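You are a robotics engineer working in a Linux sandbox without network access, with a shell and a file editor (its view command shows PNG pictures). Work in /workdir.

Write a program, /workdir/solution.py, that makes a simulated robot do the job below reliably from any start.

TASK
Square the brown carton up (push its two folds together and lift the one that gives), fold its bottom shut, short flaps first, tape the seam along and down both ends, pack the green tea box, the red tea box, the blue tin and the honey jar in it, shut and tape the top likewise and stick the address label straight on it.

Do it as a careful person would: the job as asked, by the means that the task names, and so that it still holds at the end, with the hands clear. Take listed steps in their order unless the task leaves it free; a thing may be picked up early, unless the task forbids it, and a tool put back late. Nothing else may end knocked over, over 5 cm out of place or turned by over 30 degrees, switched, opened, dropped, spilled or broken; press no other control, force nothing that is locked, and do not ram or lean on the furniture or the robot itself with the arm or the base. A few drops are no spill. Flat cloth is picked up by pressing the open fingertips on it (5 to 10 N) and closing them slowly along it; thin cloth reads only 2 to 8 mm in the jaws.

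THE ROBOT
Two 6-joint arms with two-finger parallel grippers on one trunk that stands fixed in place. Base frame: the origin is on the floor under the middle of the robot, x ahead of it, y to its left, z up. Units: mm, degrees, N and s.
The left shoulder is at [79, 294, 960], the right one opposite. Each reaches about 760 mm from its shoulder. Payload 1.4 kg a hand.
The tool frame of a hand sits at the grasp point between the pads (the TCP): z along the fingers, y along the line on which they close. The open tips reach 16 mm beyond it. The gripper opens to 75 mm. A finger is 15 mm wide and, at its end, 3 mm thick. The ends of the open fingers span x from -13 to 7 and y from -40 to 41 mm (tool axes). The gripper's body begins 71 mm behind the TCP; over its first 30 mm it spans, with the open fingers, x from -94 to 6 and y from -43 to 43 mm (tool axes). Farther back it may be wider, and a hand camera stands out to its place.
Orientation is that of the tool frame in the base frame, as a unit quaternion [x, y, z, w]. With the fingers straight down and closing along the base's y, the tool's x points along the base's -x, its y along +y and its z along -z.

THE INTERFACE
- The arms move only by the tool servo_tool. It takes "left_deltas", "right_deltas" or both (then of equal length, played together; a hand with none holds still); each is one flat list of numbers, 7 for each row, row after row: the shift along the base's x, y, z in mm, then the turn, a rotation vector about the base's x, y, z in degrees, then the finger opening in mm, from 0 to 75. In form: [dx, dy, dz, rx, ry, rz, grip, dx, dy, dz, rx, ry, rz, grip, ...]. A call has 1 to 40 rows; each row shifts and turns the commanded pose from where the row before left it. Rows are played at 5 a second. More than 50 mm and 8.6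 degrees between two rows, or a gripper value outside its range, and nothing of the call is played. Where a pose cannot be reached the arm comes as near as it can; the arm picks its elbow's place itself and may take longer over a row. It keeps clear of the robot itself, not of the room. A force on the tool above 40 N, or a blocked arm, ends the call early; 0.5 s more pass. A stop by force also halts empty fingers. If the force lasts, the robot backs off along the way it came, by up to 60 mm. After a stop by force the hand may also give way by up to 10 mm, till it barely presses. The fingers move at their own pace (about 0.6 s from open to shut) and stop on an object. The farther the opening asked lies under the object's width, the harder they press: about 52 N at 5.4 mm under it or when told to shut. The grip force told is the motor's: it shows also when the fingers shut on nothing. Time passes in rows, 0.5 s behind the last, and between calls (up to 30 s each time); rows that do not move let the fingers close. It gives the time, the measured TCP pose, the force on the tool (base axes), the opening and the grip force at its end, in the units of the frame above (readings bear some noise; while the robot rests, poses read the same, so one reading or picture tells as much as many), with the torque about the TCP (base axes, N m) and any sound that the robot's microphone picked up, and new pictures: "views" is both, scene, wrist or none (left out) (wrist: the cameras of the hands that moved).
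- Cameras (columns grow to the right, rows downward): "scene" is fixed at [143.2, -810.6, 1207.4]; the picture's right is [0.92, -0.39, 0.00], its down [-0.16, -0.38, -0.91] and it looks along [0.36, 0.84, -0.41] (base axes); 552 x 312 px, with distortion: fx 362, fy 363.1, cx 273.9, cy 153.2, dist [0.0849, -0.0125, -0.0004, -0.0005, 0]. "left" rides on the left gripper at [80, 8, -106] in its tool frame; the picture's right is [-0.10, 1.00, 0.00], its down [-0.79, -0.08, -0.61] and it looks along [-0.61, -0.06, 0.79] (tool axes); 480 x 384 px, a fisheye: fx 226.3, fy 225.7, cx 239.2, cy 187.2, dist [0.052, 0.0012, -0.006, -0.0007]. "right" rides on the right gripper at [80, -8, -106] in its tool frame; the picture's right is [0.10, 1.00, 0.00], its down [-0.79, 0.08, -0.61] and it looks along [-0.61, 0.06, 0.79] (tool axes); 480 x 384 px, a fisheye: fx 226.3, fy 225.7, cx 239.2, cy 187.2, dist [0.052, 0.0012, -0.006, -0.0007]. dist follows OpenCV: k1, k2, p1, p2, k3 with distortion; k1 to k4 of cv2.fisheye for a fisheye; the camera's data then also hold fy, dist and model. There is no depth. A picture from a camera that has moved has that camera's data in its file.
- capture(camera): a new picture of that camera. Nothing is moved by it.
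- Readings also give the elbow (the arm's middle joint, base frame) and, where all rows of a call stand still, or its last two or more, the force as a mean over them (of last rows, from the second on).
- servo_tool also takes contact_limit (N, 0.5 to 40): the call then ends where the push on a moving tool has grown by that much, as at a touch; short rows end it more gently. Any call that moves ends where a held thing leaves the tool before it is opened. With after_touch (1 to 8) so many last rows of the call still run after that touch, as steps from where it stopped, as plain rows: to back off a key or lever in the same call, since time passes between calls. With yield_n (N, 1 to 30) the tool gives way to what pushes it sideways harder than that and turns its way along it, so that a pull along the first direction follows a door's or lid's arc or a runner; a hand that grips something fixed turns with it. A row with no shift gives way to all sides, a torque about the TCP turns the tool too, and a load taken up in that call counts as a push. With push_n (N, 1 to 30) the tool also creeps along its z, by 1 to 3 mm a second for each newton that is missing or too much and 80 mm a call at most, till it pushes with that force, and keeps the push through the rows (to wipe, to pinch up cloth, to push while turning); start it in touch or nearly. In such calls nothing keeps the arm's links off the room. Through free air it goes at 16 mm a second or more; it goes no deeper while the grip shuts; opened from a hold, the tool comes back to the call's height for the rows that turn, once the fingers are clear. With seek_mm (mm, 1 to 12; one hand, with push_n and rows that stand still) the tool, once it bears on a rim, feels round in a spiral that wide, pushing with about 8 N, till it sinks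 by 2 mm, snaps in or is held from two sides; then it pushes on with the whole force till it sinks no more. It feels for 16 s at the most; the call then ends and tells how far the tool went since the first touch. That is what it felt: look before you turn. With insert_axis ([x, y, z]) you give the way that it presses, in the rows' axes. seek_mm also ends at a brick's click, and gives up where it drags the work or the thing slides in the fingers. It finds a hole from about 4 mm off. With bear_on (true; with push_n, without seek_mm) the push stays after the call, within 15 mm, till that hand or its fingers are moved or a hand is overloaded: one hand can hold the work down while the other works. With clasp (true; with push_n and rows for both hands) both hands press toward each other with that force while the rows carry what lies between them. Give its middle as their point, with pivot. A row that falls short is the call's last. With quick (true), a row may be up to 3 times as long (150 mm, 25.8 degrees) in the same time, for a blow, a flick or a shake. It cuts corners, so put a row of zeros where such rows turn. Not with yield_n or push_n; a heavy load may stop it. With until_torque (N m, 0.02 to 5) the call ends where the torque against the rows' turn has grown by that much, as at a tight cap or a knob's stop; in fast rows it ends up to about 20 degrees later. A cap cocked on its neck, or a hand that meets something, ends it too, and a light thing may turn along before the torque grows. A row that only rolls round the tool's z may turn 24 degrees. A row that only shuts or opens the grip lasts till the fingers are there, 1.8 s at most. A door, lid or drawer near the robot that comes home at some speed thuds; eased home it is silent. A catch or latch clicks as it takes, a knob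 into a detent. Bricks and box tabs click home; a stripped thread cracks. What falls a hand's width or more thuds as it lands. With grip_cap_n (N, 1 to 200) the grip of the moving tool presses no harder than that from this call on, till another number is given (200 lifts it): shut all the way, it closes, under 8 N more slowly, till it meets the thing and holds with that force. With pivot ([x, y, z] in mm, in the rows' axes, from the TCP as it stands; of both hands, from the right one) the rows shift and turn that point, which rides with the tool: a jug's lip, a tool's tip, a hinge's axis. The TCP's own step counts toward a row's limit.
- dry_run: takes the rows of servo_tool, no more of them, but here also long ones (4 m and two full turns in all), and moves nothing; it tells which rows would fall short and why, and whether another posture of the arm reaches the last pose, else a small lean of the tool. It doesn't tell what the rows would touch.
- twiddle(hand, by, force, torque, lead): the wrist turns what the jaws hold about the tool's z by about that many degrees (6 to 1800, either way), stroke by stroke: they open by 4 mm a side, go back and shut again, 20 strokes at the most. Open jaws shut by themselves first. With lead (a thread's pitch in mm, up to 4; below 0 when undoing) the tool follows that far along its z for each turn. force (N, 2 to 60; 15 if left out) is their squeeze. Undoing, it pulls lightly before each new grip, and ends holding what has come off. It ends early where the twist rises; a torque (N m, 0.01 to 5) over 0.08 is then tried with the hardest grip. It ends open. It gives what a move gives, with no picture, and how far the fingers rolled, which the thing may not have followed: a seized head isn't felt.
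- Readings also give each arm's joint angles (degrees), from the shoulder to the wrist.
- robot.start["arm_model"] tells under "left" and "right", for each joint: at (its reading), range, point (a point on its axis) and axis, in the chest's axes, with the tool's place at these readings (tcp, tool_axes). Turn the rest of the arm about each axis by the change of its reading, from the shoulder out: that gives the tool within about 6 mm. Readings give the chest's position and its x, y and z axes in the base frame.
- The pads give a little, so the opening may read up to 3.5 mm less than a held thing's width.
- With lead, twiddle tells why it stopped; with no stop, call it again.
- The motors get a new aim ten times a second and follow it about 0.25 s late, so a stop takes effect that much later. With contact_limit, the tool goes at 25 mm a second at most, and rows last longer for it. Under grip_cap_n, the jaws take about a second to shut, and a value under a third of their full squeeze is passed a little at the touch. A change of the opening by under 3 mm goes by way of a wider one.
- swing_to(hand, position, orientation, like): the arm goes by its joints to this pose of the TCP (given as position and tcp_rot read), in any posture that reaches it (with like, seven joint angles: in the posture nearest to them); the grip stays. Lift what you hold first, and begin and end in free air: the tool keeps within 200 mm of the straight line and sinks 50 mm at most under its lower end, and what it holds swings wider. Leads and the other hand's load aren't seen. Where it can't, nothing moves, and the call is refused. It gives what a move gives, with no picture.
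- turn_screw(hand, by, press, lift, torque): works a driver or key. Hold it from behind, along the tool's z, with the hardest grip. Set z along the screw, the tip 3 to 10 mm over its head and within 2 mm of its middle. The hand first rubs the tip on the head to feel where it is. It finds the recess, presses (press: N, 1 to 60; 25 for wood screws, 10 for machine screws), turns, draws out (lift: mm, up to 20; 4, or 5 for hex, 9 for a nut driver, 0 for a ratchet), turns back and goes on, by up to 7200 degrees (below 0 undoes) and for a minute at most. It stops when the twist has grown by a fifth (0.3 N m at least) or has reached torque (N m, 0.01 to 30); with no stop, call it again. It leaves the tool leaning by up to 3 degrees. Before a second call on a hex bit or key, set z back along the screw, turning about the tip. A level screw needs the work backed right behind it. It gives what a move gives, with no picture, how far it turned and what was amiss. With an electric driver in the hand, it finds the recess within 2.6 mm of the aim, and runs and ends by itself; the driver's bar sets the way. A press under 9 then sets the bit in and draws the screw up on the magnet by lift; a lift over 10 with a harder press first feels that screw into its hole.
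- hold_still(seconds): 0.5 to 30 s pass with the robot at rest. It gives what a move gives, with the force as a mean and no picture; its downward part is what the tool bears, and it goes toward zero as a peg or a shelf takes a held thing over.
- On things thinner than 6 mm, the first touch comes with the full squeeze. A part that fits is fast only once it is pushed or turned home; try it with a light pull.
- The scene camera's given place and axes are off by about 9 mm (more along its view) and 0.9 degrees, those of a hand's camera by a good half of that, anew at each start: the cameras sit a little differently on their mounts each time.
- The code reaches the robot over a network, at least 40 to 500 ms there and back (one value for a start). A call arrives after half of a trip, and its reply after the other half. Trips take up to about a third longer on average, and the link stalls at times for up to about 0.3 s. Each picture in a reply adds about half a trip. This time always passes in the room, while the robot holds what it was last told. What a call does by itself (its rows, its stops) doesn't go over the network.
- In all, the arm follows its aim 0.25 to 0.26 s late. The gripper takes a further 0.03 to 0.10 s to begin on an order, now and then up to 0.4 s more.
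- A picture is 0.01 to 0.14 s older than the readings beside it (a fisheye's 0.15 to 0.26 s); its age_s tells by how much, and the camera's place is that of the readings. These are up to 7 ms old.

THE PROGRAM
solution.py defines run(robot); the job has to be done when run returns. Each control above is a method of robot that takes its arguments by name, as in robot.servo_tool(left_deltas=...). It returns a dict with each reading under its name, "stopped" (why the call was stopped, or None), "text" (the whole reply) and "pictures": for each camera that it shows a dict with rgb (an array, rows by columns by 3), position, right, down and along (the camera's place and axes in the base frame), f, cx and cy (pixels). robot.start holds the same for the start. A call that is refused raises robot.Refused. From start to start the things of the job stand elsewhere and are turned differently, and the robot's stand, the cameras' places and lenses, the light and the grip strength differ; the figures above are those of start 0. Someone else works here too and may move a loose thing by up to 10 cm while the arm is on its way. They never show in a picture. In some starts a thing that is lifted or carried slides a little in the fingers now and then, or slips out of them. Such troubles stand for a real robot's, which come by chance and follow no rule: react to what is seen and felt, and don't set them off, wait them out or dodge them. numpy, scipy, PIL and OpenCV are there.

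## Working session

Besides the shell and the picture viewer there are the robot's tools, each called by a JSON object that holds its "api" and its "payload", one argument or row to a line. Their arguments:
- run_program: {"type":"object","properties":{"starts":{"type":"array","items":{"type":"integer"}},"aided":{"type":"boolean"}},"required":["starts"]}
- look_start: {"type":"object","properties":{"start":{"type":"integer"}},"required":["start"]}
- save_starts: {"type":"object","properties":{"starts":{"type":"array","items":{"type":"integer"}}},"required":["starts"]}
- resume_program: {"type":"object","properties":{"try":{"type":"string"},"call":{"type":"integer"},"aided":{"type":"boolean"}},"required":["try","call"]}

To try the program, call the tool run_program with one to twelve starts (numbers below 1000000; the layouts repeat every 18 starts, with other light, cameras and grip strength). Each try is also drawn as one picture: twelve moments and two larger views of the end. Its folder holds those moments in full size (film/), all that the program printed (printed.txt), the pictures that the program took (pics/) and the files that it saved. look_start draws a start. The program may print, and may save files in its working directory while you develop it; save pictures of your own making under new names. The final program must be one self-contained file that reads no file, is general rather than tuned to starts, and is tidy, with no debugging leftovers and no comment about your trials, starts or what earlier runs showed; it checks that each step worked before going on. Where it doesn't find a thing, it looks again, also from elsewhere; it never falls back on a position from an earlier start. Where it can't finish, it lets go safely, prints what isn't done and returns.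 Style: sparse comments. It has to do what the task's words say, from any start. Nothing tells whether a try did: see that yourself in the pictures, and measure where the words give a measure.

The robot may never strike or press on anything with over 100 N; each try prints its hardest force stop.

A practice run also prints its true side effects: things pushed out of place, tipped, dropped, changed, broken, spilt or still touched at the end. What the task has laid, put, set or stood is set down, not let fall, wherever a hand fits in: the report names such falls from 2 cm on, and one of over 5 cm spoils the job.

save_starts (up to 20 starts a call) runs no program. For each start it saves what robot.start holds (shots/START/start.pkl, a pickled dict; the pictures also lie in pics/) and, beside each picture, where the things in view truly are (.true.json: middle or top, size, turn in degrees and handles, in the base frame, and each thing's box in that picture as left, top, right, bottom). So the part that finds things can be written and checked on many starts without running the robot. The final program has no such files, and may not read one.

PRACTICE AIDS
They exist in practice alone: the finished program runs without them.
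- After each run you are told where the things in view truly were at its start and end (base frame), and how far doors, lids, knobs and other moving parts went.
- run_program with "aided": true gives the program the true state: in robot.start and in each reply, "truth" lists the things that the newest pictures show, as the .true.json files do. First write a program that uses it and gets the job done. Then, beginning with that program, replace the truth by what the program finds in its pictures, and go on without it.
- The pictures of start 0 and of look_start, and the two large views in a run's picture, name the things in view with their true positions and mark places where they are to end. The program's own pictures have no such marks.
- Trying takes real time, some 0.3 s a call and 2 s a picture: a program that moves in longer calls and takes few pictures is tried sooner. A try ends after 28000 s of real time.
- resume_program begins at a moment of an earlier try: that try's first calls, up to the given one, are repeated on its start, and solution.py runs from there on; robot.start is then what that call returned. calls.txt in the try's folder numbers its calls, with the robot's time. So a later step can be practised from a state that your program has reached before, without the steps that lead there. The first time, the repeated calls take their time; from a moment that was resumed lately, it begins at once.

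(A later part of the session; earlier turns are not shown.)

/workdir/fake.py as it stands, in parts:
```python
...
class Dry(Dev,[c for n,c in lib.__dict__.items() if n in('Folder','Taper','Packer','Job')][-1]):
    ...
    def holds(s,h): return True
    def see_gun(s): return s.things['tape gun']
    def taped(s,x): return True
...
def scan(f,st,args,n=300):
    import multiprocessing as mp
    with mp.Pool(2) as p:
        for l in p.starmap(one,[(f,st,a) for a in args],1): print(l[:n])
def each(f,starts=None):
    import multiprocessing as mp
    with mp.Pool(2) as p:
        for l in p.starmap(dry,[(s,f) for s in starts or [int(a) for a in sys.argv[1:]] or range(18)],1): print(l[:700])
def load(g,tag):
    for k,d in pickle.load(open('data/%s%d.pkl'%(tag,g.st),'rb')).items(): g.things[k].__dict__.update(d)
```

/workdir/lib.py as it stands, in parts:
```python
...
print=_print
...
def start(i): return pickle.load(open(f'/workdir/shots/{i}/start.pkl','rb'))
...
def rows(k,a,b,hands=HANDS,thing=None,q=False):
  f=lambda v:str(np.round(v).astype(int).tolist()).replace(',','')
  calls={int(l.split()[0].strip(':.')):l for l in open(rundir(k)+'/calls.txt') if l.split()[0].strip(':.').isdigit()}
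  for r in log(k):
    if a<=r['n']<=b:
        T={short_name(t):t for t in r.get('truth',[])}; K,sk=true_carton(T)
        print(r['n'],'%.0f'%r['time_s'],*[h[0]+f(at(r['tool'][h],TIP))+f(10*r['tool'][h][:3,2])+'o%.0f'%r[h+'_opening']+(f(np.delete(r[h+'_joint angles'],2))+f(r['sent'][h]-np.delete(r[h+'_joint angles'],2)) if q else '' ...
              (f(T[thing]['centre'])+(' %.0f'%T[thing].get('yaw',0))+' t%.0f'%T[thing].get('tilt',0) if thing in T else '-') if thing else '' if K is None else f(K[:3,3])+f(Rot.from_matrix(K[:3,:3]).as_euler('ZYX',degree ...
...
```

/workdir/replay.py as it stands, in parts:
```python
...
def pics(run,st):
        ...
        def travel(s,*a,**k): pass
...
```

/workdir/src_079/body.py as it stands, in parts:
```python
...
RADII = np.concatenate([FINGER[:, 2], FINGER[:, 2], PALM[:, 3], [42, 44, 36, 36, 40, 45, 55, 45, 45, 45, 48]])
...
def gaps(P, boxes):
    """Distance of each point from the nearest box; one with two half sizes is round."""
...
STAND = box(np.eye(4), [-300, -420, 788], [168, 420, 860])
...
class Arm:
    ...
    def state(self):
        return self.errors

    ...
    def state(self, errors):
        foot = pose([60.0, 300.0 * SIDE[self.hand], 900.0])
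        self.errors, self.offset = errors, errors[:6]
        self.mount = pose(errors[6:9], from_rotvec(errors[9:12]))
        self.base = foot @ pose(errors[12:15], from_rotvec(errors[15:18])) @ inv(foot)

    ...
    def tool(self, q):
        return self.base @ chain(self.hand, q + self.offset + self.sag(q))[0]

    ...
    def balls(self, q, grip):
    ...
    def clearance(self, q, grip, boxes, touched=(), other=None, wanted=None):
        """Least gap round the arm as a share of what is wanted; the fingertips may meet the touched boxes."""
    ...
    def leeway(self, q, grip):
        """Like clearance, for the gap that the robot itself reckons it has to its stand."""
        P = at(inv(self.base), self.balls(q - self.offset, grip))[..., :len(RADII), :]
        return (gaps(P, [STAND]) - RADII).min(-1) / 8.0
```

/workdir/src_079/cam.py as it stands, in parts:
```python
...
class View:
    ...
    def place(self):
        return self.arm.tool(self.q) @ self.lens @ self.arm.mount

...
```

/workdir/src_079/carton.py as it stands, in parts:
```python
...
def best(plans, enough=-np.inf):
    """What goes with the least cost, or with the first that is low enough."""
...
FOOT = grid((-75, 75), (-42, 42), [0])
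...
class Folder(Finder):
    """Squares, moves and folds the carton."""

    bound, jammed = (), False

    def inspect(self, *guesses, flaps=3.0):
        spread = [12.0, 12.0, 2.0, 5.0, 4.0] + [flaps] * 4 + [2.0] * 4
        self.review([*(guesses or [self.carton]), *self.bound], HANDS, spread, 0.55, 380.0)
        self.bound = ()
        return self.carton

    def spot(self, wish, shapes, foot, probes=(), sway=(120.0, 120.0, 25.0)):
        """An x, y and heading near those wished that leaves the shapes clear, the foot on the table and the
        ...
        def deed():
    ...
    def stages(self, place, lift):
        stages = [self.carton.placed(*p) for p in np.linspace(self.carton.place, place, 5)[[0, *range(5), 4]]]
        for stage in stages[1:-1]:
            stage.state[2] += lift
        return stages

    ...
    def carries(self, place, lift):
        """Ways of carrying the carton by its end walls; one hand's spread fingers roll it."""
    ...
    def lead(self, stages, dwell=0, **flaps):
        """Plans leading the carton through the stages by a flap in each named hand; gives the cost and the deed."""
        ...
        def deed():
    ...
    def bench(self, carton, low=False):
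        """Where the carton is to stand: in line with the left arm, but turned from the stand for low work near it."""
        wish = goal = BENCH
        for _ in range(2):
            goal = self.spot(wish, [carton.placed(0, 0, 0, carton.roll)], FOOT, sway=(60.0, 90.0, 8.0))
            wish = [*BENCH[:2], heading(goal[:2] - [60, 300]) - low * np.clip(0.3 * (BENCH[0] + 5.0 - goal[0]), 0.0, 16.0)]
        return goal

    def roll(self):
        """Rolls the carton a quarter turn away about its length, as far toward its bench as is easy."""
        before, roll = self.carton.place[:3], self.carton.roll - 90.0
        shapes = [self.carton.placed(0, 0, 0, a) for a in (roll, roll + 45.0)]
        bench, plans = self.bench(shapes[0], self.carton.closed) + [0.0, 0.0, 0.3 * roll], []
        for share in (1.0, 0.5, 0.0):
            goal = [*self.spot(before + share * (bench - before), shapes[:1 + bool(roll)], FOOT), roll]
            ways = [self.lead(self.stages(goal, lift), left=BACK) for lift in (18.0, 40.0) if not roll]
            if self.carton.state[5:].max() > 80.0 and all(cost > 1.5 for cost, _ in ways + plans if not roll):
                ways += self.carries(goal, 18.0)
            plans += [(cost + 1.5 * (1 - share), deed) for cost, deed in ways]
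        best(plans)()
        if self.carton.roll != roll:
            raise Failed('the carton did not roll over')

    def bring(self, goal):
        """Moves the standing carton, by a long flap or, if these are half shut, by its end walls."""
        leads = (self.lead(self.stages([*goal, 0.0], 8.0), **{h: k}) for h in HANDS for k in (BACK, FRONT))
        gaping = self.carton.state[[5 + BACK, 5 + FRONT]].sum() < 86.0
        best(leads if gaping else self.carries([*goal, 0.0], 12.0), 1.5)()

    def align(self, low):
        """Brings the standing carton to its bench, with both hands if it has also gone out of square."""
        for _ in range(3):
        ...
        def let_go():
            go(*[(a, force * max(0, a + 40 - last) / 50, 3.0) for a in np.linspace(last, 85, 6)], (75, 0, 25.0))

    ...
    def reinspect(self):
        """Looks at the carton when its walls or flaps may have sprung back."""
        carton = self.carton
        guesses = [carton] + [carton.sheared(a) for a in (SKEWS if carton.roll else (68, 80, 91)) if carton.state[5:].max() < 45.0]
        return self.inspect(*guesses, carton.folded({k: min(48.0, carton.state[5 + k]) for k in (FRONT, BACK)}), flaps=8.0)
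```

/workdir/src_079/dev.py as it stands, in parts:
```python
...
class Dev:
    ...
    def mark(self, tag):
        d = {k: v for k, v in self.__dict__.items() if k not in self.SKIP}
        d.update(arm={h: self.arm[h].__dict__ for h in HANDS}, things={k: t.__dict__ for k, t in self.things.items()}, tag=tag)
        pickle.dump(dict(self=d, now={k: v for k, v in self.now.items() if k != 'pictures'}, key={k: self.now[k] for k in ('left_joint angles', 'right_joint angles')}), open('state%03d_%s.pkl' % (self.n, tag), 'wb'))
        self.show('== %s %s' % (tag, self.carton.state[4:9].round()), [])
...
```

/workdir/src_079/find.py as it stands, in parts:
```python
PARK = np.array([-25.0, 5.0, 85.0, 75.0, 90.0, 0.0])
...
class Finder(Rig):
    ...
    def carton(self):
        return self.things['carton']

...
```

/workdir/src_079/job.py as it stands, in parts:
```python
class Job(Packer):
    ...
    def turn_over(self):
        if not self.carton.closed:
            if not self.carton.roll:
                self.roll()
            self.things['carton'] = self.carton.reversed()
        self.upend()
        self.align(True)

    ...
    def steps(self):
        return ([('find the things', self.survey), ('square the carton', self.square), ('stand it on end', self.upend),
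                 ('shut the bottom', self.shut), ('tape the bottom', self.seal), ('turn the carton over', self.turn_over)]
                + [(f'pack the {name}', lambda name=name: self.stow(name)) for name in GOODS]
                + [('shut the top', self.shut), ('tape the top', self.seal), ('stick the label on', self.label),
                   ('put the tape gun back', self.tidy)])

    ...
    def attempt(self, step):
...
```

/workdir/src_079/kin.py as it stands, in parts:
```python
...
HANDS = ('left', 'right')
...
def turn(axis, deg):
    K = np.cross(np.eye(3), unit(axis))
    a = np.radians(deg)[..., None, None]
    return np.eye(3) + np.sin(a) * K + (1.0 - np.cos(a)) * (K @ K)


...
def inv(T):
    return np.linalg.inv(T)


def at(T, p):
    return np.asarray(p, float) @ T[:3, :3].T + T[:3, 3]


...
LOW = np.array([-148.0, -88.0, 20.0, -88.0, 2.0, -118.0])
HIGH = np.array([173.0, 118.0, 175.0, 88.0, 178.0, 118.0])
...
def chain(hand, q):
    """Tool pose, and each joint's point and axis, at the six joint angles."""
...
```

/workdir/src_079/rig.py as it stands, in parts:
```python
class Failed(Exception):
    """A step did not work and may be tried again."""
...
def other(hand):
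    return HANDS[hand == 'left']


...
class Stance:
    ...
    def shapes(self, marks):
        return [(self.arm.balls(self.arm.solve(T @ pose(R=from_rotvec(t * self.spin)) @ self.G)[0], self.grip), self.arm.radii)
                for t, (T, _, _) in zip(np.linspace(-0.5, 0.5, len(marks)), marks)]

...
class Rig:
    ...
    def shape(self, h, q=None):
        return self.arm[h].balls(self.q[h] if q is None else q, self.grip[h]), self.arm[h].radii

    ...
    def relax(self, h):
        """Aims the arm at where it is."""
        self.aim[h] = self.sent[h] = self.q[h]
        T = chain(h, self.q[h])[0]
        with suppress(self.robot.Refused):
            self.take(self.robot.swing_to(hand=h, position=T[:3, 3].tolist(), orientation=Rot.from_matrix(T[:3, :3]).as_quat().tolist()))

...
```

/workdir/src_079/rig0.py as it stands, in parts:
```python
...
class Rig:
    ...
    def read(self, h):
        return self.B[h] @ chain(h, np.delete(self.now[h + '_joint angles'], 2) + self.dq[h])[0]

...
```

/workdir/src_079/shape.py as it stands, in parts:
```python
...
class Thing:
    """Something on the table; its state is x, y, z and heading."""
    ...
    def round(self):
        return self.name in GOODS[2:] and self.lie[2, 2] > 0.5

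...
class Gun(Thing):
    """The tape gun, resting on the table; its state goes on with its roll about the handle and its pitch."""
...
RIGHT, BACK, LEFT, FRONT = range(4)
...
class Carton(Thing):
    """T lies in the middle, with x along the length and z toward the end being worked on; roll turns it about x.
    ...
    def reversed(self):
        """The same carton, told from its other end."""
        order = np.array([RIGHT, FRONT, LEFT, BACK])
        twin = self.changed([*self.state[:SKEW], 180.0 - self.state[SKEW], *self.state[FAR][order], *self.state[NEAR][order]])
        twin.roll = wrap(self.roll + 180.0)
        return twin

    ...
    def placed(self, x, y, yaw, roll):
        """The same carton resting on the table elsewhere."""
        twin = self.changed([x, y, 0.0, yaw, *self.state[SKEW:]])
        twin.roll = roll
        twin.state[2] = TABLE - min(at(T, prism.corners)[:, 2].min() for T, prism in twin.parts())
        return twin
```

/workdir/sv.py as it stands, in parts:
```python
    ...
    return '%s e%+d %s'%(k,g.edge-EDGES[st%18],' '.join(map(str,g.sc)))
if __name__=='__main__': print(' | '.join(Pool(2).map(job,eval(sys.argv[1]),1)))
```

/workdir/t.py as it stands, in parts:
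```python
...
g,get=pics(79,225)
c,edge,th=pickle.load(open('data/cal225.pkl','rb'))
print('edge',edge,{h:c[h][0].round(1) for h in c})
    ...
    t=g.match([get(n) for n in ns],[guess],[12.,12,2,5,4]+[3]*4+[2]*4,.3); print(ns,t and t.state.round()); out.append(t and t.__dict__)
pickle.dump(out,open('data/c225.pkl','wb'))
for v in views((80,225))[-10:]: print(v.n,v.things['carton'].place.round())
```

```bash
cd /workdir && cat > t5.py <<'E'
from fake import *
import lib
def setup(g,i):
    c,g.edge,th=pickle.load(open('data/cal225.pkl','rb'))
    for h in HANDS: g.arm[h].state=c[h][0]
    g.things={n:(Gun(*s[[0,1,3]]) if n=='tape gun' else Thing(n,s)) for n,s in th.items() if n!='carton'}
    k=Carton(0,0,0); k.__dict__.update(pickle.load(open('data/c225.pkl','rb'))[i]); g.things['carton']=k
    g.why=.5
    play=g.play
    def p(rows,o):
        for h in rows[0]:
            Q=np.array([r[h] for r in rows]); L=g.arm[h].leeway(Q,g.grip[h]); m=np.minimum(Q-LOW,HIGH-Q)
            P=at(inv(g.arm[h].base),g.arm[h].balls(Q[L.argmin()]-g.arm[h].offset,g.grip[h]))[:len(RADII)]
            o2=g.arm[h].clearance(Q[-1],g.grip[h],[],other=g.shape(other(h),rows[-1].get(other(h))),wanted=1)
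            if L.min()<2 or m.min()<4 or o2<20: lib.print('   ',[f.function+str(f.lineno) for f in inspect.stack()[2:4]],h,len(rows),'lee %.0fmm ball %d'%(8*L.min(),(gaps(P,[STAND])-RADII).argmin()),'J',m.min(0).round(),'oth %.0f'%o2)
        return play(rows,o)
    g.play=p
    b=lib.best
    def bb(plans,enough=-np.inf):
        seen=[]
        def gen():
            for x in plans: seen.append('%s%.1f'%(x[1].__qualname__.split('.')[1][0],x[0])); yield x
        r=b(gen(),enough); lib.print('PLANS',g.carton.place.round(),*seen); return r
    if b.__name__=='best': lib.best=bb
def f(g,i):
    setup(g,i); g.turn_over(); lib.print(g.carton.place.round())
if __name__=='__main__':
    import multiprocessing as mp
    with mp.Pool(2,maxtasksperchild=1) as p:
        for l in p.starmap(one,[(f,9,(i,)) for i in (1,2,3,4)],1): print(l.replace('; ','\n  '))
E
time python3 t5.py
```

```text
(1,) cpu23 t75 PLANS [ 384. -251. -60. 90.] l7.8 l7.8 c14.0 c115.5 l8.6 l8.6 c9.2 c134.2 l9.3 l9.3 c6.1 c161.3
  deed l 4.1 6:room11=-0.1
  ['travel226', 'travel118'] left 40 lee 52mm ball 59 J [109. 80. 51. 16. 3. 18.] oth 184
  deed r 0.5
  ['travel226', 'travel118'] left 20 lee 15mm ball 48 J [123. 77. 54. 46. 35. 26.] oth 222
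  PLANS [ 375. -271. -58. 0.] l0.2
  [ 391. -266. -69. 0.]
(2,) cpu19 t42 PLANS [ 422. -232. -56. 90.] l1.6 l1.6 c14.1 c105.3 l2.4 l2.3 c7.6 c156.2 l3.2 l3.1 c5.6 c192.1
  deed l 1.6 5:carton29=0.4
  clash deed roll l 0.2
  ['travel226', 'travel118'] left 40 lee 30mm ball 35 J [90. 61. 61. 15. 48. 49.] oth 2
  [ 387. -282. -69. 0.]
(3,) cpu20 t43 PLANS [ 423. -233. -57. 90.] l1.8 l1.8 c14.1 c111.7 l2.6 l2.5 c6.3 c156.3 l3.4 l3.3 c5.2 c190.4
  deed l 1.8 5:carton29=0.3
  clash deed roll l 0.2
  ['travel226', 'travel118'] left 2 lee 29mm ball 35 J [90. 61. 67. 37. 48. 48.] oth 2
  [ 388. -282. -69. 0.]
(4,) cpu14 t42 PLANS [ 409. -247. -89. 90.] l0.2 l0.2 l1.1 l1.0 l2.2 l2.2
  [ 385. -282. -69. 0.]
real	0m41.360s
user	1m11.242s
sys	0m4.852s
```

```bash
cd /workdir && for d in runs/069_* runs/07[0-5]_*; do [ -f $d/out.txt ] || continue; s=${d##*start}; awk -v l=$((s%18)) -v n=${d#runs/} '/== s[0-9]/{match($0,/s[0-9]+/); st=substr($0,RSTART+1,RLENGTH-1)} /^why/ && $4>2.8 {o=o" | s"st+1" "$2" "$3" "$4" "$5" "$6} END{if(o)print l, substr(n,1,3), o}' $d/out.txt; done | sort -n | cut -c1-330
```

```text
0 069  | s8 put r 3.0 0:carton49=0.1 
0 073  | s8 put r 3.0 0:carton49=0.1 
0 075  | s8 put r 3.0 0:carton49=0.1 
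1 071  | s8 put r 3.1 0:carton49=0.1 
1 073  | s8 put r 3.1 0:carton49=0.1 
2 069  | s2 pin l 39.6 1:lee=-2.7 1:room38=-1.0
2 071  | s5 deed l 3.0 2:J4=0.4 6:carton23=0.4 | s8 put r 3.1 0:carton49=0.1  | s10 pick l 2.9 2:room29=0.1  | s10 put l 2.9 2:room29=0.1  | s12 deed l 4.8 6:carton7=-0.2 
2 072  | s7 pick l 165.1 2:lee=-2.0 2:room2=-6.3 | s7 pick l 165.1 2:lee=-2.0 2:room2=-6.3 | s7 pick l 165.1 2:lee=-2.0 2:room2=-6.3 | s7 pick l 165.1 2:lee=-2.0 2:room2=-6.3
2 073  | s8 put r 3.1 0:carton49=0.1  | s10 pick l 8.9 1:room46=-0.5  | s10 pick l 9.9 1:room46=-0.6  | s10 pick l 9.9 1:room46=-0.6  | s10 pick l 9.8 1:room46=-0.6  | s10 pick l 9.7 1:room46=-0.6  | s10 pick l 9.6 1:room46=-0.6  | s10 pick l 10.0 1:room46=-0.6  | s10 pick l 9.6 1:room46=-0.6  | s10 pick l 7.8 1:room46=-0.4  | s
2 075  | s8 put r 3.1 0:carton49=0.1 
3 069  | s8 put r 3.1 0:carton49=0.1 
3 072  | s8 put r 3.1 0:carton49=0.1  | s12 deed l 3.3 0:lee=-0.0 0:room48=0.1
4 069  | s2 pin l 15.5 1:lee=-1.2 1:room41=0.3 | s8 put r 3.4 0:carton49=0.0  | s10 put r 3.1 1:carton15=0.1  | s11 twist l 3.6 1:lee=-0.0  | s12 deed l 3.0 6:carton7=0.1 
4 071  | s8 put r 3.3 0:carton49=0.0  | s10 put r 3.2 0:carton49=0.0  | s12 deed l 4.6 6:carton7=-0.1  | s12 deed l 6.2 5:carton25=-0.3 
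4 072  | s8 put r 3.3 0:carton49=0.0  | s10 put r 3.9 1:carton31=-0.1  | s11 twist l 4.4 0:lee=-0.1 3:carton15=-0.2
5 069  | s5 deed l 5.7 5:carton25=-0.3  | s5 drag_gun r 4.9 2:carton48=-0.1 
5 071  | s8 put r 3.2 0:carton49=0.1  | s11 twist l 6.6 4:carton31=-0.4 
6 069  | s2 pin l 44.0 1:lee=-2.8 1:room38=-1.5 | s5 deed l 10.5 6:carton25=-0.8  | s5 deed l 3.9 6:carton7=0.1 
6 072  | s8 put r 2.9 0:carton49=0.1 
7 075  | s8 put r 2.9 0:carton49=0.1 
8 070  | s4 shift_gun r 12.2 3:carton48=-0.9  | s4 shift_gun r 12.3 3:carton48=-0.9  | s4 shift_gun r 13.6 3:carton48=-1.0  | s4 shift_gun r 13.7 3:carton48=-1.0  | s4 shift_gun r 17.1 3:carton48=-1.3 3:room48=0.4
8 072  | s8 put r 3.5 0:carton49=0.1 
8 073  | s8 put r 3.4 0:carton49=0.1 
9 069  | s6 deed l 5.3 6:room14=-0.3  | s8 put r 2.9 0:carton49=0.1 
9 070  | s2 pin l 7.5 1:lee=-0.6 1:room38=0.2
9 072  | s6 deed l 5.1 0:lee=-0.1 0:room41=-0.2 | s8 put r 2.9 0:carton49=0.1 
10 069  | s2 pin l 9.6 1:lee=-0.8  | s8 put r 3.1 0:carton49=0.1 
10 072  | s8 put r 3.1 0:carton49=0.1  | s11 twist l 5.3 3:carton15=-0.3 
11 069  | s8 pick l 28.3 0:room60=-2.0  | s8 put l 28.3 0:room60=-2.0  | s11 deed r 8.0 0:J4=0.4 1:rival=-0.5
12 071  | s2 pin l 3.8   | s8 put r 3.0 0:carton49=0.1  | s11 twist l 3.3 0:lee=0.0 
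12 072  | s2 pin l 3.8   | s8 put r 2.9 0:carton49=0.1  | s11 twist l 3.1 0:lee=0.0 
13 071  | s8 put r 3.0 0:carton49=0.1  | s11 twist l 3.1 0:lee=0.0  | s12 deed l 4.6 5:carton9=-0.2  | s12 deed l 5.3 6:carton7=-0.2  | s12 deed l 4.7 6:carton23=-0.1 
13 072  | s8 put r 3.0 0:carton49=0.1 
14 069  | s8 put r 2.9 0:carton49=0.1 
14 073  | s8 put r 3.0 0:carton49=0.1  | s11 twist l 5.8 0:lee=0.4 3:carton15=-0.3
14 075  | s8 put r 3.1 0:carton49=0.0  | s10 put r 5.9 1:carton15=-0.1 4:J4=0.2
15 071  | s5 deed l 3.8 2:J4=0.4 6:carton23=0.2 | s8 put r 3.0 0:carton49=0.1 
15 072  | s8 put r 3.0 0:carton49=0.1 
15 075  | s8 put r 3.0 0:carton49=0.1 
16 069  | s8 put r 2.9 0:carton49=0.1 
16 071  | s5 deed l 3.2 6:carton5=0.1  | s5 deed l 3.8 6:carton21=0.1 
16 075  | s8 put r 2.9 0:carton49=0.1  | s9 pick r 3.9 1:room46=-0.1  | s9 pick r 3.8 1:room46=-0.1  | s9 pick r 3.8 1:room46=-0.1  | s9 pick r 3.8 1:room45=-0.1  | s9 pick r 3.8 1:room45=-0.1  | s9 pick r 3.9 1:room46=-0.1  | s9 pick r 3.9 1:room46=-0.1  | s9 pick r 3.9 1:room46=-0.1 
17 069  | s8 put r 2.9 0:carton49=0.1 
17 071  | s8 put r 2.9 0:carton49=0.1 
17 073  | s8 put r 3.0 0:carton49=0.1 
```

```bash
cd /workdir && cat > t6.py <<'E'
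from t5 import *
def f(g,du,dv,dy):
    setup(g,1); g.why=0; c=g.carton.reversed(); g.things['carton']=c
    before=c.place[:3]; shapes=[c.placed(0,0,0,0)]
    goal=[*g.spot(before+turn(Z,before[2])@[du,dv,dy],shapes,FOOT),0.0]
    lib.print(np.round(goal),'%.1f'%next(g.carries(goal,18.))[0], 'bench',g.bench(shapes[0],True).round())
if __name__=='__main__':
    scan(f,9,[(0,0,0),(25,0,0),(40,0,0),(55,0,0),(0,-35,0),(30,-30,0),(0,0,-20),(30,0,-20),(40,0,-10),(0,0,15),(45,-20,0),(45,-20,-15)])
E
time python3 t6.py
```

```text
(0, 0, 0) cpu6 t6 [ 375. -271. -58. 0.] 4.6 bench [ 391. -266. -69.]
(25, 0, 0) cpu6 t6 [ 381. -276. -60. 0.] 7.5 bench [ 391. -266. -69.]
(40, 0, 0) cpu6 t6 [ 382. -285. -61. 0.] 7.5 bench [ 391. -266. -69.]
(55, 0, 0) cpu6 t6 [ 383. -298. -61. 0.] 3.9 bench [ 391. -266. -69.]
(0, -35, 0) cpu7 t6 [ 354. -268. -60. 0.] 3.5 bench [ 391. -266. -69.]
(30, -30, 0) cpu6 t6 [ 373. -292. -60. 0.] 3.3 bench [ 391. -266. -69.]
(0, 0, -20) cpu6 t6 [ 375. -278. -80. 0.] 29.3 bench [ 391. -266. -69.]
(30, 0, -20) cpu6 t6 [ 393. -286. -80. 0.] 26.6 bench [ 391. -266. -69.]
(40, 0, -10) cpu5 t6 [ 393. -285. -71. 0.] 14.0 bench [ 391. -266. -69.]
(0, 0, 15) cpu6 t6 [ 368. -253. -45. 0.] 24.5 bench [ 391. -266. -69.]
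(45, -20, 0) cpu5 t6 [ 381. -300. -60. 0.] 3.6 bench [ 391. -266. -69.]
(45, -20, -15) cpu5 t6 [ 390. -300. -75. 0.] 14.0 bench [ 391. -266. -69.]
real	0m36.722s
user	0m55.071s
sys	0m8.774s
```

```bash
cd /workdir && cat > t6.py <<'E'
from t5 import *
def f(g,i):
    setup(g,i); tr=g.travel
    def t(h,goal,*a,**k):
        tr(h,goal,*a,**k)
        if inspect.stack()[1].function=='approach' and h=='left':
            P,r=g.shape('left'); Q,s=g.shape('right'); D=np.linalg.norm(P[:,None]-Q,axis=2)-r[:,None]-s; a,b=np.unravel_index(D.argmin(),D.shape)
            d=np.hypot(*(P[:,:2]-[60,-300]).T)-r
            lib.print('tool',g.tool(h)[:3,3].round(),g.tool(h)[:3,2].round(2),'q',g.q[h].round(),'pair',a,P[a].round(),b,Q[b].round(),D.min().round(),'foot',d.argmin(),P[d.argmin()].round(),d.min().round())
    g.travel=t; g.turn_over()
if __name__=='__main__':
    print(chain('right',PARK)[1].round())
    scan(f,9,[(2,),(4,)],900)
E
time python3 t6.py; sed -n 1,200p src/kin.py | grep -n -A22 "def chain"
```

```text
[[  60. -300.  960.]
 [  78. -308.  960.]
 [  99. -318. 1223.]
 [ 321. -422. 1283.]
 [ 338. -430. 1212.]
 [ 338. -430. 1212.]]
(2,) cpu19 t42 PLANS [ 422. -232. -56. 90.] l1.6 l1.6 c14.1 c105.3 l2.4 l2.3 c7.6 c156.2 l3.2 l3.1 c5.6 c192.1; deed l 1.6 5:carton29=0.4; clash t deed l 0.2; ['travel226', 'travel118'] left 40 lee 30mm ball 35 J [90. 61. 61. 15. 48. 49.] oth 2; tool [ 270. -278. 904.] [ 0.7 -0.7 -0.1] q [ 83. 57. 88. -50. 130. -69.] pair 44 [ 141. -267. 938.] 59 [ 81. -309. 959.] 12.0 foot 49 [ 118. -206. 996.] 69.0
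(4,) cpu15 t42 PLANS [ 409. -247. -89. 90.] l0.2 l0.2 l1.1 l1.0 l2.2 l2.2; tool [ 252. -166. 903.] [ 0.7 -0.7 -0.2] q [ 83. 38. 124. -61. 127. -71.] pair 15 [ 156. -182. 959.] 59 [ 81. -309. 959.] 87.0 foot 31 [ 144. -184. 904.] 131.0
87:def chain(hand, q):
88-    """Tool pose, and each joint's point and axis, at the six joint angles."""
89-    s = SIDE[hand]
90-    q = np.moveaxis(np.asarray(q, float), -1, 0)
91-    R = turn(Z, -s * q[0])
92-    p1 = np.array([60.0, 300.0 * s, 960.0]) + 0.0 * R[..., 0]
93-    p2 = p1 + 20.0 * R[..., 0]
94-    p3 = p2 + 264.0 * (R @ turn(Y, q[1]))[..., 2]
95-    p4 = p3 + 252.2 * (R @ turn(Y, q[1] + q[2] - 13.76))[..., 2]
96-    R4 = R @ turn(Y, q[1] + q[2] + q[3])
97-    p5 = p4 + 74.0 * R4[..., 2]
98-    R5 = R4 @ turn(X, -s * (q[4] - 90.0))
99-    R6 = R5 @ turn(Z, -s * q[5])
100-    return (pose(p5 + R6 @ [44.0, 0.0, 166.2], R6), np.stack([p1, p2, p3, p4, p5, p5], -2),
101-            np.stack([-s * R[..., 2], R[..., 1], R[..., 1], R[..., 1], -s * R4[..., 0], -s * R5[..., 2]], -2))
102-
103-
104-def joints(hand, T):
105-    """Joint angles for a tool pose and their least margin in degrees (below 0: out of reach)."""
106-    s = SIDE[hand]
107-    w = np.moveaxis(T[..., :3, :] @ [-44.0, 0.0, -166.2, 1.0] - [60.0, 300.0 * s, 960.0], -1, 0)
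108-    az = heading(w)
109-    M = turn(Z, -az) @ T[..., :3, :3]
real	0m21.429s
user	0m33.351s
sys	0m2.422s
```

```bash
cd /workdir && cat > t6.py <<'E'
from t5 import *
from replay import pics
_,get=pics(79,225)
def f(g,i,n,seed):
    setup(g,i); g.dice=np.random.default_rng(seed)
    if seed: g.carton.state[[0,1,3]]+=g.dice.normal(size=3)*[1,1,.5]
    g.travel('left',get(n).q); play=g.play; 
    def p(rows,o):
        if 'left' in rows[0] and len(rows)>20:
            Qs=np.array([r['left'] for r in rows]); P=g.arm['left'].balls(Qs,g.grip['left']); Q,s=g.shape('right'); r=RADII
            D=np.linalg.norm(P[:,:,None]-Q,axis=3)-r[:,None]-s; k,a,b=np.unravel_index(D.argmin(),D.shape)
            d=np.hypot(P[...,0]-60,P[...,1]+300)-r+np.maximum(0,P[...,2]-950)*9; j,c=np.unravel_index(d.argmin(),d.shape)
            lib.print(len(rows),'from',Qs[0].round(),'to',Qs[-1].round(),'pair',k,a,P[k,a].round(),b,Q[b].round(),D.min().round(),'foot',j,c,P[j,c].round(),d.min().round())
        return play(rows,o)
    g.play=p; g.things['carton']=g.carton.reversed(); g.roll()
if __name__=='__main__':
    scan(f,9,[(2,419,0),(3,443,0),(4,462,0),(4,462,1),(4,462,2),(4,462,3)],900)
E
time python3 t6.py
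```

```text
(2, 419, 0) cpu18 t44 PLANS [ 422. -232. -56. 90.] l1.6 l1.6 c14.1 c105.3 l2.4 l2.3 c7.6 c156.2 l3.2 l3.1 c5.6 c192.1; deed l 1.6 5:carton29=0.4; clash deed roll l 0.2; 28 from [40. 40. 57. 60. 59. 45.] to [ 83. 57. 88. -50. 130. -69.] pair 27 44 [ 141. -267. 938.] 59 [ 81. -309. 959.] 12.0 foot 27 44 [ 141. -267. 938.] 72.0; ['move131', 'travel226'] left 28 lee 30mm ball 35 J [90. 61. 37. 28. 48. 49.] oth 2
(3, 443, 0) cpu18 t44 PLANS [ 423. -233. -57. 90.] l1.8 l1.8 c14.1 c111.7 l2.6 l2.5 c6.3 c156.3 l3.4 l3.3 c5.2 c190.4; deed l 1.8 5:carton29=0.3; clash deed roll l 0.2; 31 from [34. 39. 62. 57. 53. 60.] to [ 83. 57. 87. -51. 130. -70.] pair 30 44 [ 142. -268. 936.] 59 [ 81. -309. 959.] 12.0 foot 30 44 [ 142. -268. 936.] 72.0; ['move131', 'travel226'] left 31 lee 29mm ball 35 J [90. 61. 42. 31. 48. 48.] oth 2
(4, 462, 0) cpu14 t45 PLANS [ 387. -282. -69. 0.] l0.2 l0.2 l1.1 l1.0 l2.2 l2.2; 37 from [33. 41. 60. 58. 53. 60.] to [ 83. 38. 124. -61. 127. -71.] pair 21 26 [ 175. -269. 1083.] 57 [ 90. -315. 1090.] 40.0 foot 33 31 [ 145. -214. 950.] 109.0; 21 from [ 77. 32. 121. -52. 122. -71.] to [ 59. 37. 64. 28. 95. -25.] pair 3 38 [ 185. -186. 967.] 59 [ 81. -309. 959.] 99.0 foot 0 38 [ 175. -175. 943.] 156.0
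(4, 462, 1) cpu9 t48 PLANS [ 388. -282. -69. 0.] l0.2 l0.2 l1.1 l1.0 l2.2 l2.2; 40 from [32. 41. 59. 58. 53. 61.] to [ 74. 25. 98. -59. 98. -49.] pair 39 31 [ 167. -221. 1194.] 55 [ 99. -321. 1222.] 56.0 foot 39 59 [ 61. 281. 960.] 627.0; 21 from [ 77. 32. 121. -52. 123. -71.] to [ 59. 37. 64. 28. 95. -25.] pair 3 38 [ 185. -186. 967.] 59 [ 81. -309. 959.] 99.0 foot 0 38 [ 175. -175. 943.] 156.0
(4, 462, 2) cpu11 t49 PLANS [ 388. -282. -69. 0.] l0.2 l0.2 l1.1 l1.0 l2.2 l2.1; 40 from [32. 41. 59. 59. 52. 60.] to [ 72. 16. 80. -35. 78. -29.] pair 39 16 [ 206. -269. 1328.] 53 [ 188. -363. 1246.] 84.0 foot 39 59 [ 62. 282. 960.] 628.0; 21 from [ 77. 32. 121. -52. 122. -71.] to [ 59. 37. 64. 28. 95. -25.] pair 3 38 [ 185. -186. 967.] 59 [ 81. -309. 959.] 100.0 foot 0 38 [ 175. -174. 943.] 157.0
(4, 462, 3) cpu10 t48 PLANS [ 387. -282. -69. 0.] l0.2 l0.2 l1.0 l1.0 l2.2 l2.1; 40 from [32. 40. 60. 60. 55. 59.] to [ 75. 28. 89. -52. 101. -56.] pair 39 31 [ 170. -247. 1206.] 55 [ 99. -321. 1222.] 37.0 foot 0 1 [403. -55. 970.] 601.0; 21 from [ 77. 32. 120. -51. 122. -71.] to [ 59. 37. 63. 28. 95. -25.] pair 3 38 [ 186. -189. 968.] 59 [ 81. -309. 959.] 98.0 foot 0 38 [ 177. -178. 943.] 155.0
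real	0m44.133s
user	1m6.840s
sys	0m3.598s
```

```bash
cd /workdir && cat > t6.py <<'E'
from t5 import *
def why(deed):
    S=dict(zip(deed.__code__.co_freevars,[c.cell_contents for c in deed.__closure__]))['stances']
    return ' '.join('%s%.1f %s'%(h[0],s.cost,getattr(s,'why','')) for h,s in S.items())
def f(g,x,y,yaw):
    setup(g,0); g.why=0; c=g.carton
    shapes=[c.placed(0,0,0,a) for a in (-90,-45)]
    goal=[*g.spot([x,y,yaw],shapes,FOOT),-90.0]
    a,d=next(g.carries(goal,18.))
    lib.print(np.round(goal[:3]),'%.1f'%a,why(d))
    g.things['carton']=c=c.placed(*goal).reversed(); shapes=[c.placed(0,0,0,0)]
    b=[*g.spot(g.bench(shapes[0],True),shapes,FOOT),0.]; a,d=g.lead(g.stages(b,18.),left=BACK); lib.print('LEAD %.1f'%a,why(d))
if __name__=='__main__':
    scan(f,9,[(387,-248,-59),(389,-257,-77),(391,-266,-96),(400,-300,-70),(400,-320,-80),(400,-340,-90),(430,-250,-62),(430,-280,-66),(430,-300,-72),(360,-270,-80),(400,-370,-90),(430,-330,-75)],400)
E
time python3 t6.py
```

```text
(387, -248, -59) cpu10 t6 [ 387. -252. -59.] 1.8 l1.2 6:room10=0.5 r0.5; LEAD 8.6 l8.6 0:rival=-0.4 5:carton29=-0.6
(389, -257, -77) cpu10 t6 [ 387. -266. -77.] 4.7 l4.2 0:lee=0.1 0:room42=-0.1 5:carton6=0.3 r0.5; LEAD 0.3 l0.3
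(391, -266, -96) cpu6 t6 [ 389. -268. -96.] 13.8 l13.4 0:lee=0.1 5:carton6=0.3 6:room2=-1.1 r0.5; LEAD 0.2 l0.2
(400, -300, -70) cpu6 t6 [ 400. -300. -70.] 1.5 l1.0 r0.6; LEAD 4.4 l4.4 0:rival=0.0 5:carton29=-0.1
(400, -320, -80) cpu6 t6 [ 400. -320. -80.] 3.9 l3.4 5:carton6=0.3 6:room48=0.0 r0.5; LEAD 1.5 l1.5 0:rival=0.5 5:carton23=0.4
(400, -340, -90) cpu6 t6 [ 400. -340. -90.] 4.7 l4.2 0:lee=0.1 0:room42=-0.1 5:carton6=0.3 r0.5; LEAD 0.2 l0.2
(430, -250, -62) cpu7 t6 [ 410. -266. -63.] 3.5 l3.0 5:carton6=0.3 6:room7=0.1 r0.5; LEAD 4.2 l4.2 0:rival=0.3 5:carton26=-0.1
(430, -280, -66) cpu7 t6 [ 414. -280. -67.] 2.4 l1.8 5:carton6=0.3 6:room7=0.3 r0.5; LEAD 1.9 l1.9 0:rival=0.3 5:carton29=0.4
(430, -300, -72) cpu6 t6 [ 421. -300. -72.] 2.3 l1.7 6:room10=0.3 r0.5; LEAD 1.5 l1.5 5:carton26=0.4
(360, -270, -80) cpu7 t6 [ 360. -270. -80.] 3.4 l3.0 5:carton6=0.3 6:room7=0.1 r0.5; LEAD 0.4 l0.4
(400, -370, -90) cpu6 t6 [ 400. -370. -90.] 9.6 l9.1 6:room47=-0.7 r0.5; LEAD 0.5 l0.5
(430, -330, -75) cpu6 t6 [ 426. -330. -76.] 4.0 l3.4 5:carton6=0.3 6:room48=0.0 r0.6; LEAD 1.5 l1.5 5:carton26=0.4
real	0m45.464s
user	1m12.923s
sys	0m3.030s
```

```bash
cd /workdir && cat > t.py <<'E'
from ed import *
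s=open('src/carton.py').read()
a=s.index("    def roll(self):"); b=s.index("    def bring(self, goal):")
new='''    def roll(self):
        """Rolls the carton a quarter turn away about its length, as far toward its bench as is easy."""
        before, roll = self.carton.place[:3], self.carton.roll - 90.0
        shapes = [self.carton.placed(0, 0, 0, a) for a in (roll, roll + 45.0)]
        bench, plans = self.bench(shapes[0], self.carton.closed) + [0.0, 0.0, 0.3 * roll], []
        shifts = [(share * (bench - before), 1.5 * (1 - share)) for share in (1.0, 0.5, 0.0)]
        for shift, detour in shifts + [(turn(Z, before[2]) @ [along, -25.0, 0.0], 2.5) for along in (40.0, -40.0)]:
            if any(cost < detour for cost, _ in plans):
                break
            goal = [*self.spot(before + shift, shapes[:1 + bool(roll)], FOOT), roll]
            leads = [self.lead(self.stages(goal, lift), left=BACK) for lift in (18.0, 40.0) if not roll]
            ways = [(max(cost, cost ** 2 / 3.0) + 5.0 * self.balked.count('flap'), ('flap', deed)) for cost, deed in leads]
            if self.carton.state[5:].max() > 80.0 and all(cost > 1.5 for cost, _ in ways + plans if not roll):
                ways += [(cost + 5.0 * self.balked.count('walls'), ('walls', deed)) for cost, deed in self.carries(goal, 18.0)]
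            plans += [(cost + detour, way) for cost, way in ways]
        hold, deed = best(plans)
        self.balked += (hold,)
        deed()
        if self.carton.roll != roll:
            raise Failed('the carton did not roll over')
        self.balked = ()

'''
open('src/carton.py','w').write((s[:a]+new+s[b:]).replace("    bound, jammed = (), False","    bound, balked, jammed = (), (), False"))
E
python3 t.py
cat > t7.py <<'E'
from fake import *
import lib
def f(g):
    g.why=2.5
    b=lib.best
    def bb(plans,enough=-np.inf):
        r=b(plans,enough)
        if inspect.stack()[1].function=='roll': lib.print('ROLL',r[0],'%.1f'%min(p[0] for p in plans),len(plans))
        return r
    if b.__name__=='best': lib.best=bb
    for k,(n,s) in enumerate(g.steps()[1:6]): s()
    lib.print(g.carton.place.round())
each(f)
E
nohup python3 t7.py > t7.out 2>&1 &
cat > exp/r225.py <<'E'


class G(Dev, Job):
    def trouble(self, e):
        import traceback
        print('#%d TROUBLE %s %s' % (self.n, str(e)[:120], ' '.join('%s:%d' % (t.name, t.lineno) for t in traceback.extract_tb(e.__traceback__)[1:])))

@guarded
def run(robot):
    print(robot.start['text'])
    g = G(robot)
    c, g.edge, th = pickle.load(open('/workdir/data/cal225.pkl', 'rb'))
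    for h in HANDS: g.arm[h].state, g.arm[h].gain = c[h]
    g.things = {n: (Gun(*s[[0, 1, 3]]) if n == 'tape gun' else Thing(n, s)) for n, s in th.items() if n != 'carton'}
    k = Carton(0, 0, 0); k.__dict__.update(pickle.load(open('/workdir/data/c225.pkl', 'rb'))[4]); g.things['carton'] = k.reversed()
    g.grip = {'left': 32.0, 'right': 75.0}
    for h in HANDS: g.relax(h)
    g.let_go()
    g.reinspect()
    g.attempt(g.turn_over); g.mark('s')
E
./mk 0 6 exp/r225.py
```

```text
22:51:34
```

{"api": "resume_program", "payload": {
  "try": "079_start225",
  "call": 399,
  "aided": true
}}

```text
start 225: the program ran to its end; ended at 1189 s after 28 calls; force stops 0; side effects: none; picture: runs/082_start225/film.png
truly, at the start (base frame, mm): brown carton middle [372.0, -291.0, 742.0], turned -84.0 degrees; green tea box middle [369.0, 155.0, 760.0], turned 95.0 degrees; brown carton inside top [328.0, -296.0, 818.0], turned -84.0 degrees; red tea box middle [249.0, 121.0, 760.0], turned 86.0 degrees; blue tin middle [282.0, 29.0, 760.0], turned 179.0 degrees; honey jar middle [264.0, -61.0, 760.0], turned -51.0 degrees; address label middle [409.0, -50.0, 815.0], turned -112.0 degrees; brown carton left wall middle [368.0, -256.0, 748.0], turned to 2.0 degrees (shut 90.0, open 0.0); brown carton left bottom flap middle [284.0, -266.0, 748.0], turned to 0.0 degrees (shut 90.0, open 0.0); brown carton front bottom flap middle [284.0, -301.0, 742.0], turned to 0.0 degrees (shut 90.0, open 0.0); brown carton left top flap middle [453.0, -247.0, 748.0], turned to 0.0 degrees (shut 90.0, open 0.0); label feeder middle [433.0, -60.0, 777.0], turned -112.0 degrees; brown carton front top flap middle [460.0, -281.0, 742.0], turned to 0.0 degrees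 (shut 90.0, open 0.0); brown carton back wall middle [389.0, -440.0, 751.0], turned to 178.0 degrees (shut 90.0, open 0.0); brown carton back bottom flap middle [301.0, -450.0, 751.0], turned to 0.0 degrees (shut 90.0, open 0.0); brown carton back top flap middle [477.0, -430.0, 751.0], turned to 0.0 degrees (shut 90.0, open 0.0)
truly, at the end (base frame, mm): brown carton middle [467.0, -254.0, 792.0], turned -68.0 degrees; green tea box middle [369.0, 155.0, 760.0], turned 95.0 degrees; red tea box middle [249.0, 121.0, 760.0], turned 86.0 degrees; blue tin middle [282.0, 29.0, 760.0], turned 179.0 degrees; honey jar middle [264.0, -61.0, 760.0], turned -51.0 degrees; address label middle [409.0, -50.0, 815.0], turned -112.0 degrees; brown carton left top flap middle [354.0, -180.0, 878.0], turned to 1.4 degrees (shut 90.0, open 0.0); brown carton back top flap middle [326.0, -312.0, 882.0], turned to 1.2 degrees (shut 90.0, open 0.0); brown carton right top flap middle [439.0, -386.0, 878.0], turned to 0.0 degrees (shut 90.0, open 0.0); brown carton left wall middle [353.0, -180.0, 793.0], turned to 89.9 degrees (shut 90.0, open 0.0); brown carton front top flap middle [466.0, -254.0, 881.0], turned to 1.4 degrees (shut 90.0, open 0.0); brown carton back wall middle [325.0, -312.0, 793.0], turned to 90.1 degrees (shut 90.0, open 0.0); brown carton right wall middle [438.0, -387.0, 793.0], turned to 89.9 degrees (shut 90.0, open 0.0); brown carton left bottom flap middle [367.0, -215.0, 747.0], turned to 91.7 degrees (shut 90.0, open 0.0); label feeder middle [433.0, -60.0, 777.0], turned -112.0 degrees; brown carton back bottom flap middle [360.0, -298.0, 742.0], turned to 89.6 degrees (shut 90.0, open 0.0)
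truly, parts that move: brown carton left wall turns from 90 (shut) to 0 (open) degrees: 2 at the start, 2 to 128.1 on the way, 89.9 at the end; brown carton left bottom flap turns from 90 (shut) to 0 (open) degrees: 0 at the start, 0 to 156.4 on the way, 91.7 at the end; brown carton front bottom flap turns from 90 (shut) to 0 (open) degrees: 0 at the start, -2.9 to 90.3 on the way, 89.9 at the end; brown carton left top flap turns from 90 (shut) to 0 (open) degrees: 0 at the start, 0 to 2.4 on the way, 1.4 at the end; brown carton front top flap turns from 90 (shut) to 0 (open) degrees: 0 at the start, -5.1 to 17.9 on the way, 1.4 at the end; brown carton back wall turns from 90 (shut) to 0 (open) degrees: 178 at the start, 51.9 to 178 on the way, 90.1 at the end; brown carton back bottom flap turns from 90 (shut) to 0 (open) degrees: 0 at the start, -8.3 to 90.3 on the way, 89.6 at the end; brown carton back top flap turns from 90 (shut) to 0 (open) degrees: 0 at the start, 0 to 5.9 on the way, 1.2 at the end
```

```bash
cd /workdir && cp final_079.py solution.py; cat runs/082_start225/out.txt | cut -c1-1500; cat t7.out
```

```text
time_s: 1112.0 left_position: [256.7, -165.8, 881.9] left_tcp_rot: [0.673, 0.378, 0.191, 0.606] left_wrist_force: [0.6, -2.1, 0.2] left_moment: [0.0, 0.0, 0.02] left_opening: 32.0 left_grip_force: 0.4 left_joint angles: [82.7, 40.8, 0.0, 123.0, -59.6, 128.6, -69.2] left_elbow: [84.0, 108.9, 1160.2] left hand out of reach, approached as far as the arm can: row 40 (row 40: the arm would meet the robot's body; short by 5.0 mm and 2.0 degrees) right_position: [337.6, -428.8, 1038.0] right_tcp_rot: [0.211, 0.969, -0.028, 0.123] right_wrist_force: [0.6, 0.5, 0.0] right_moment: [-0.01, 0.0, 0.04] right_opening: 74.6 right_grip_force: 0.0 right_joint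 angles: [-24.8, 5.0, 0.0, 85.4, 75.1, 90.1, -0.3] right_elbow: [99.3, -318.0, 1223.0] left joints allow a turn about the tool's z of: [0.0, -60.0] chest position: [0.1, -0.0, 959.9] chest axes: [[1.0, 0.0, 0.0], [0.0, 1.0, 0.0], [0.0, 0.0, 1.0]]
#22 t1174 lead 2.6 dC[18 -25 5][90 18 -18] ft4 lw90
#28 t1189 == s [90 -3 -2 -2 -1] dC[3 2 1][-0 0 -0] lw90
0 cpu62 t550 ROLL flap 0.1 2; ROLL walls 0.7 2; ROLL flap 0.1 2; [ 412. -170. -55. 0.]
1 cpu63 t513 ROLL flap 0.1 2; ROLL walls 0.6 2; ROLL flap 0.1 2; [ 412. -170. -55. 0.]
2 cpu56 t567 ROLL flap 0.1 2; ROLL walls 1.4 4; ROLL flap 0.2 2; [ 412. -170. -55. 0.]
3 cpu54 t567 pin l 3.5; ROLL flap 0.1 2; ROLL walls 0.6 2; ROLL flap 0.1 2; [ 426. -170. -53. 0.]
4 cpu34 t553 ROLL flap 0.1 2; ROLL walls 0.6 2; ROLL flap 0.1 2; [ 373. -155. -68. 0.]
5 cpu36 t561 ROLL flap 0.1 2; ROLL walls 0.7 2; ROLL flap 0.1 2; [ 412. -170. -55. 0.]
6 cpu34 t552 ROLL flap 0.1 2; ROLL walls 0.6 2; ROLL flap 0.1 2; [ 412. -170. -55. 0.]
7 cpu35 t535 ROLL flap 0.1 2; ROLL walls 0.6 2; ROLL flap 0.1 2; [ 412. -184. -55. 0.]
8 cpu53 t548 ROLL flap 0.1 2; ROLL walls 0.6 2; ROLL flap 0.1 2; [ 478. -170. -50. 0.]
9 cpu85 t610 ROLL flap 0.2 2; ROLL walls 2.3 6; ROLL walls 4.0 20; [ 390. -266. -69. 0.]
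10 cpu60 t551 ROLL flap 0.1 2; ROLL walls 1.3 4; ROLL flap 0.2 2; [ 412. -170. -55. 0.]
11 cpu54 t590 ROLL flap 0.3 2; ROLL walls 0.7 2; ROLL flap 0.1 2; [ 471. -238. -54. 0.]
12 cpu47 t564 ROLL flap 0.1 2; ROLL walls 0.6 2; ROLL flap 0.1 2; [ 413. -171. -55. 0.]
13 cpu45 t539 ROLL flap 0.1 2; ROLL walls 0.5 2; ROLL flap 0.1 2; [ 414. -170. -54. 0.]
14 cpu43 t552 ROLL flap 0.1 2; ROLL walls 0.6 2; ROLL flap 0.1 2; [ 412. -170. -55. 0.]
15 cpu55 t560 ROLL flap 0.1 2; ROLL walls 0.6 2; ROLL flap 0.1 2; [ 412. -170. -55. 0.]
16 cpu61 t565 ROLL flap 0.1 2; ROLL walls 0.7 2; ROLL flap 0.1 2; [ 413. -180. -54. 0.]
17 cpu46 t561 ROLL flap 0.1 2; ROLL walls 0.6 2; ROLL flap 0.1 2; [ 412. -170. -55. 0.]
```

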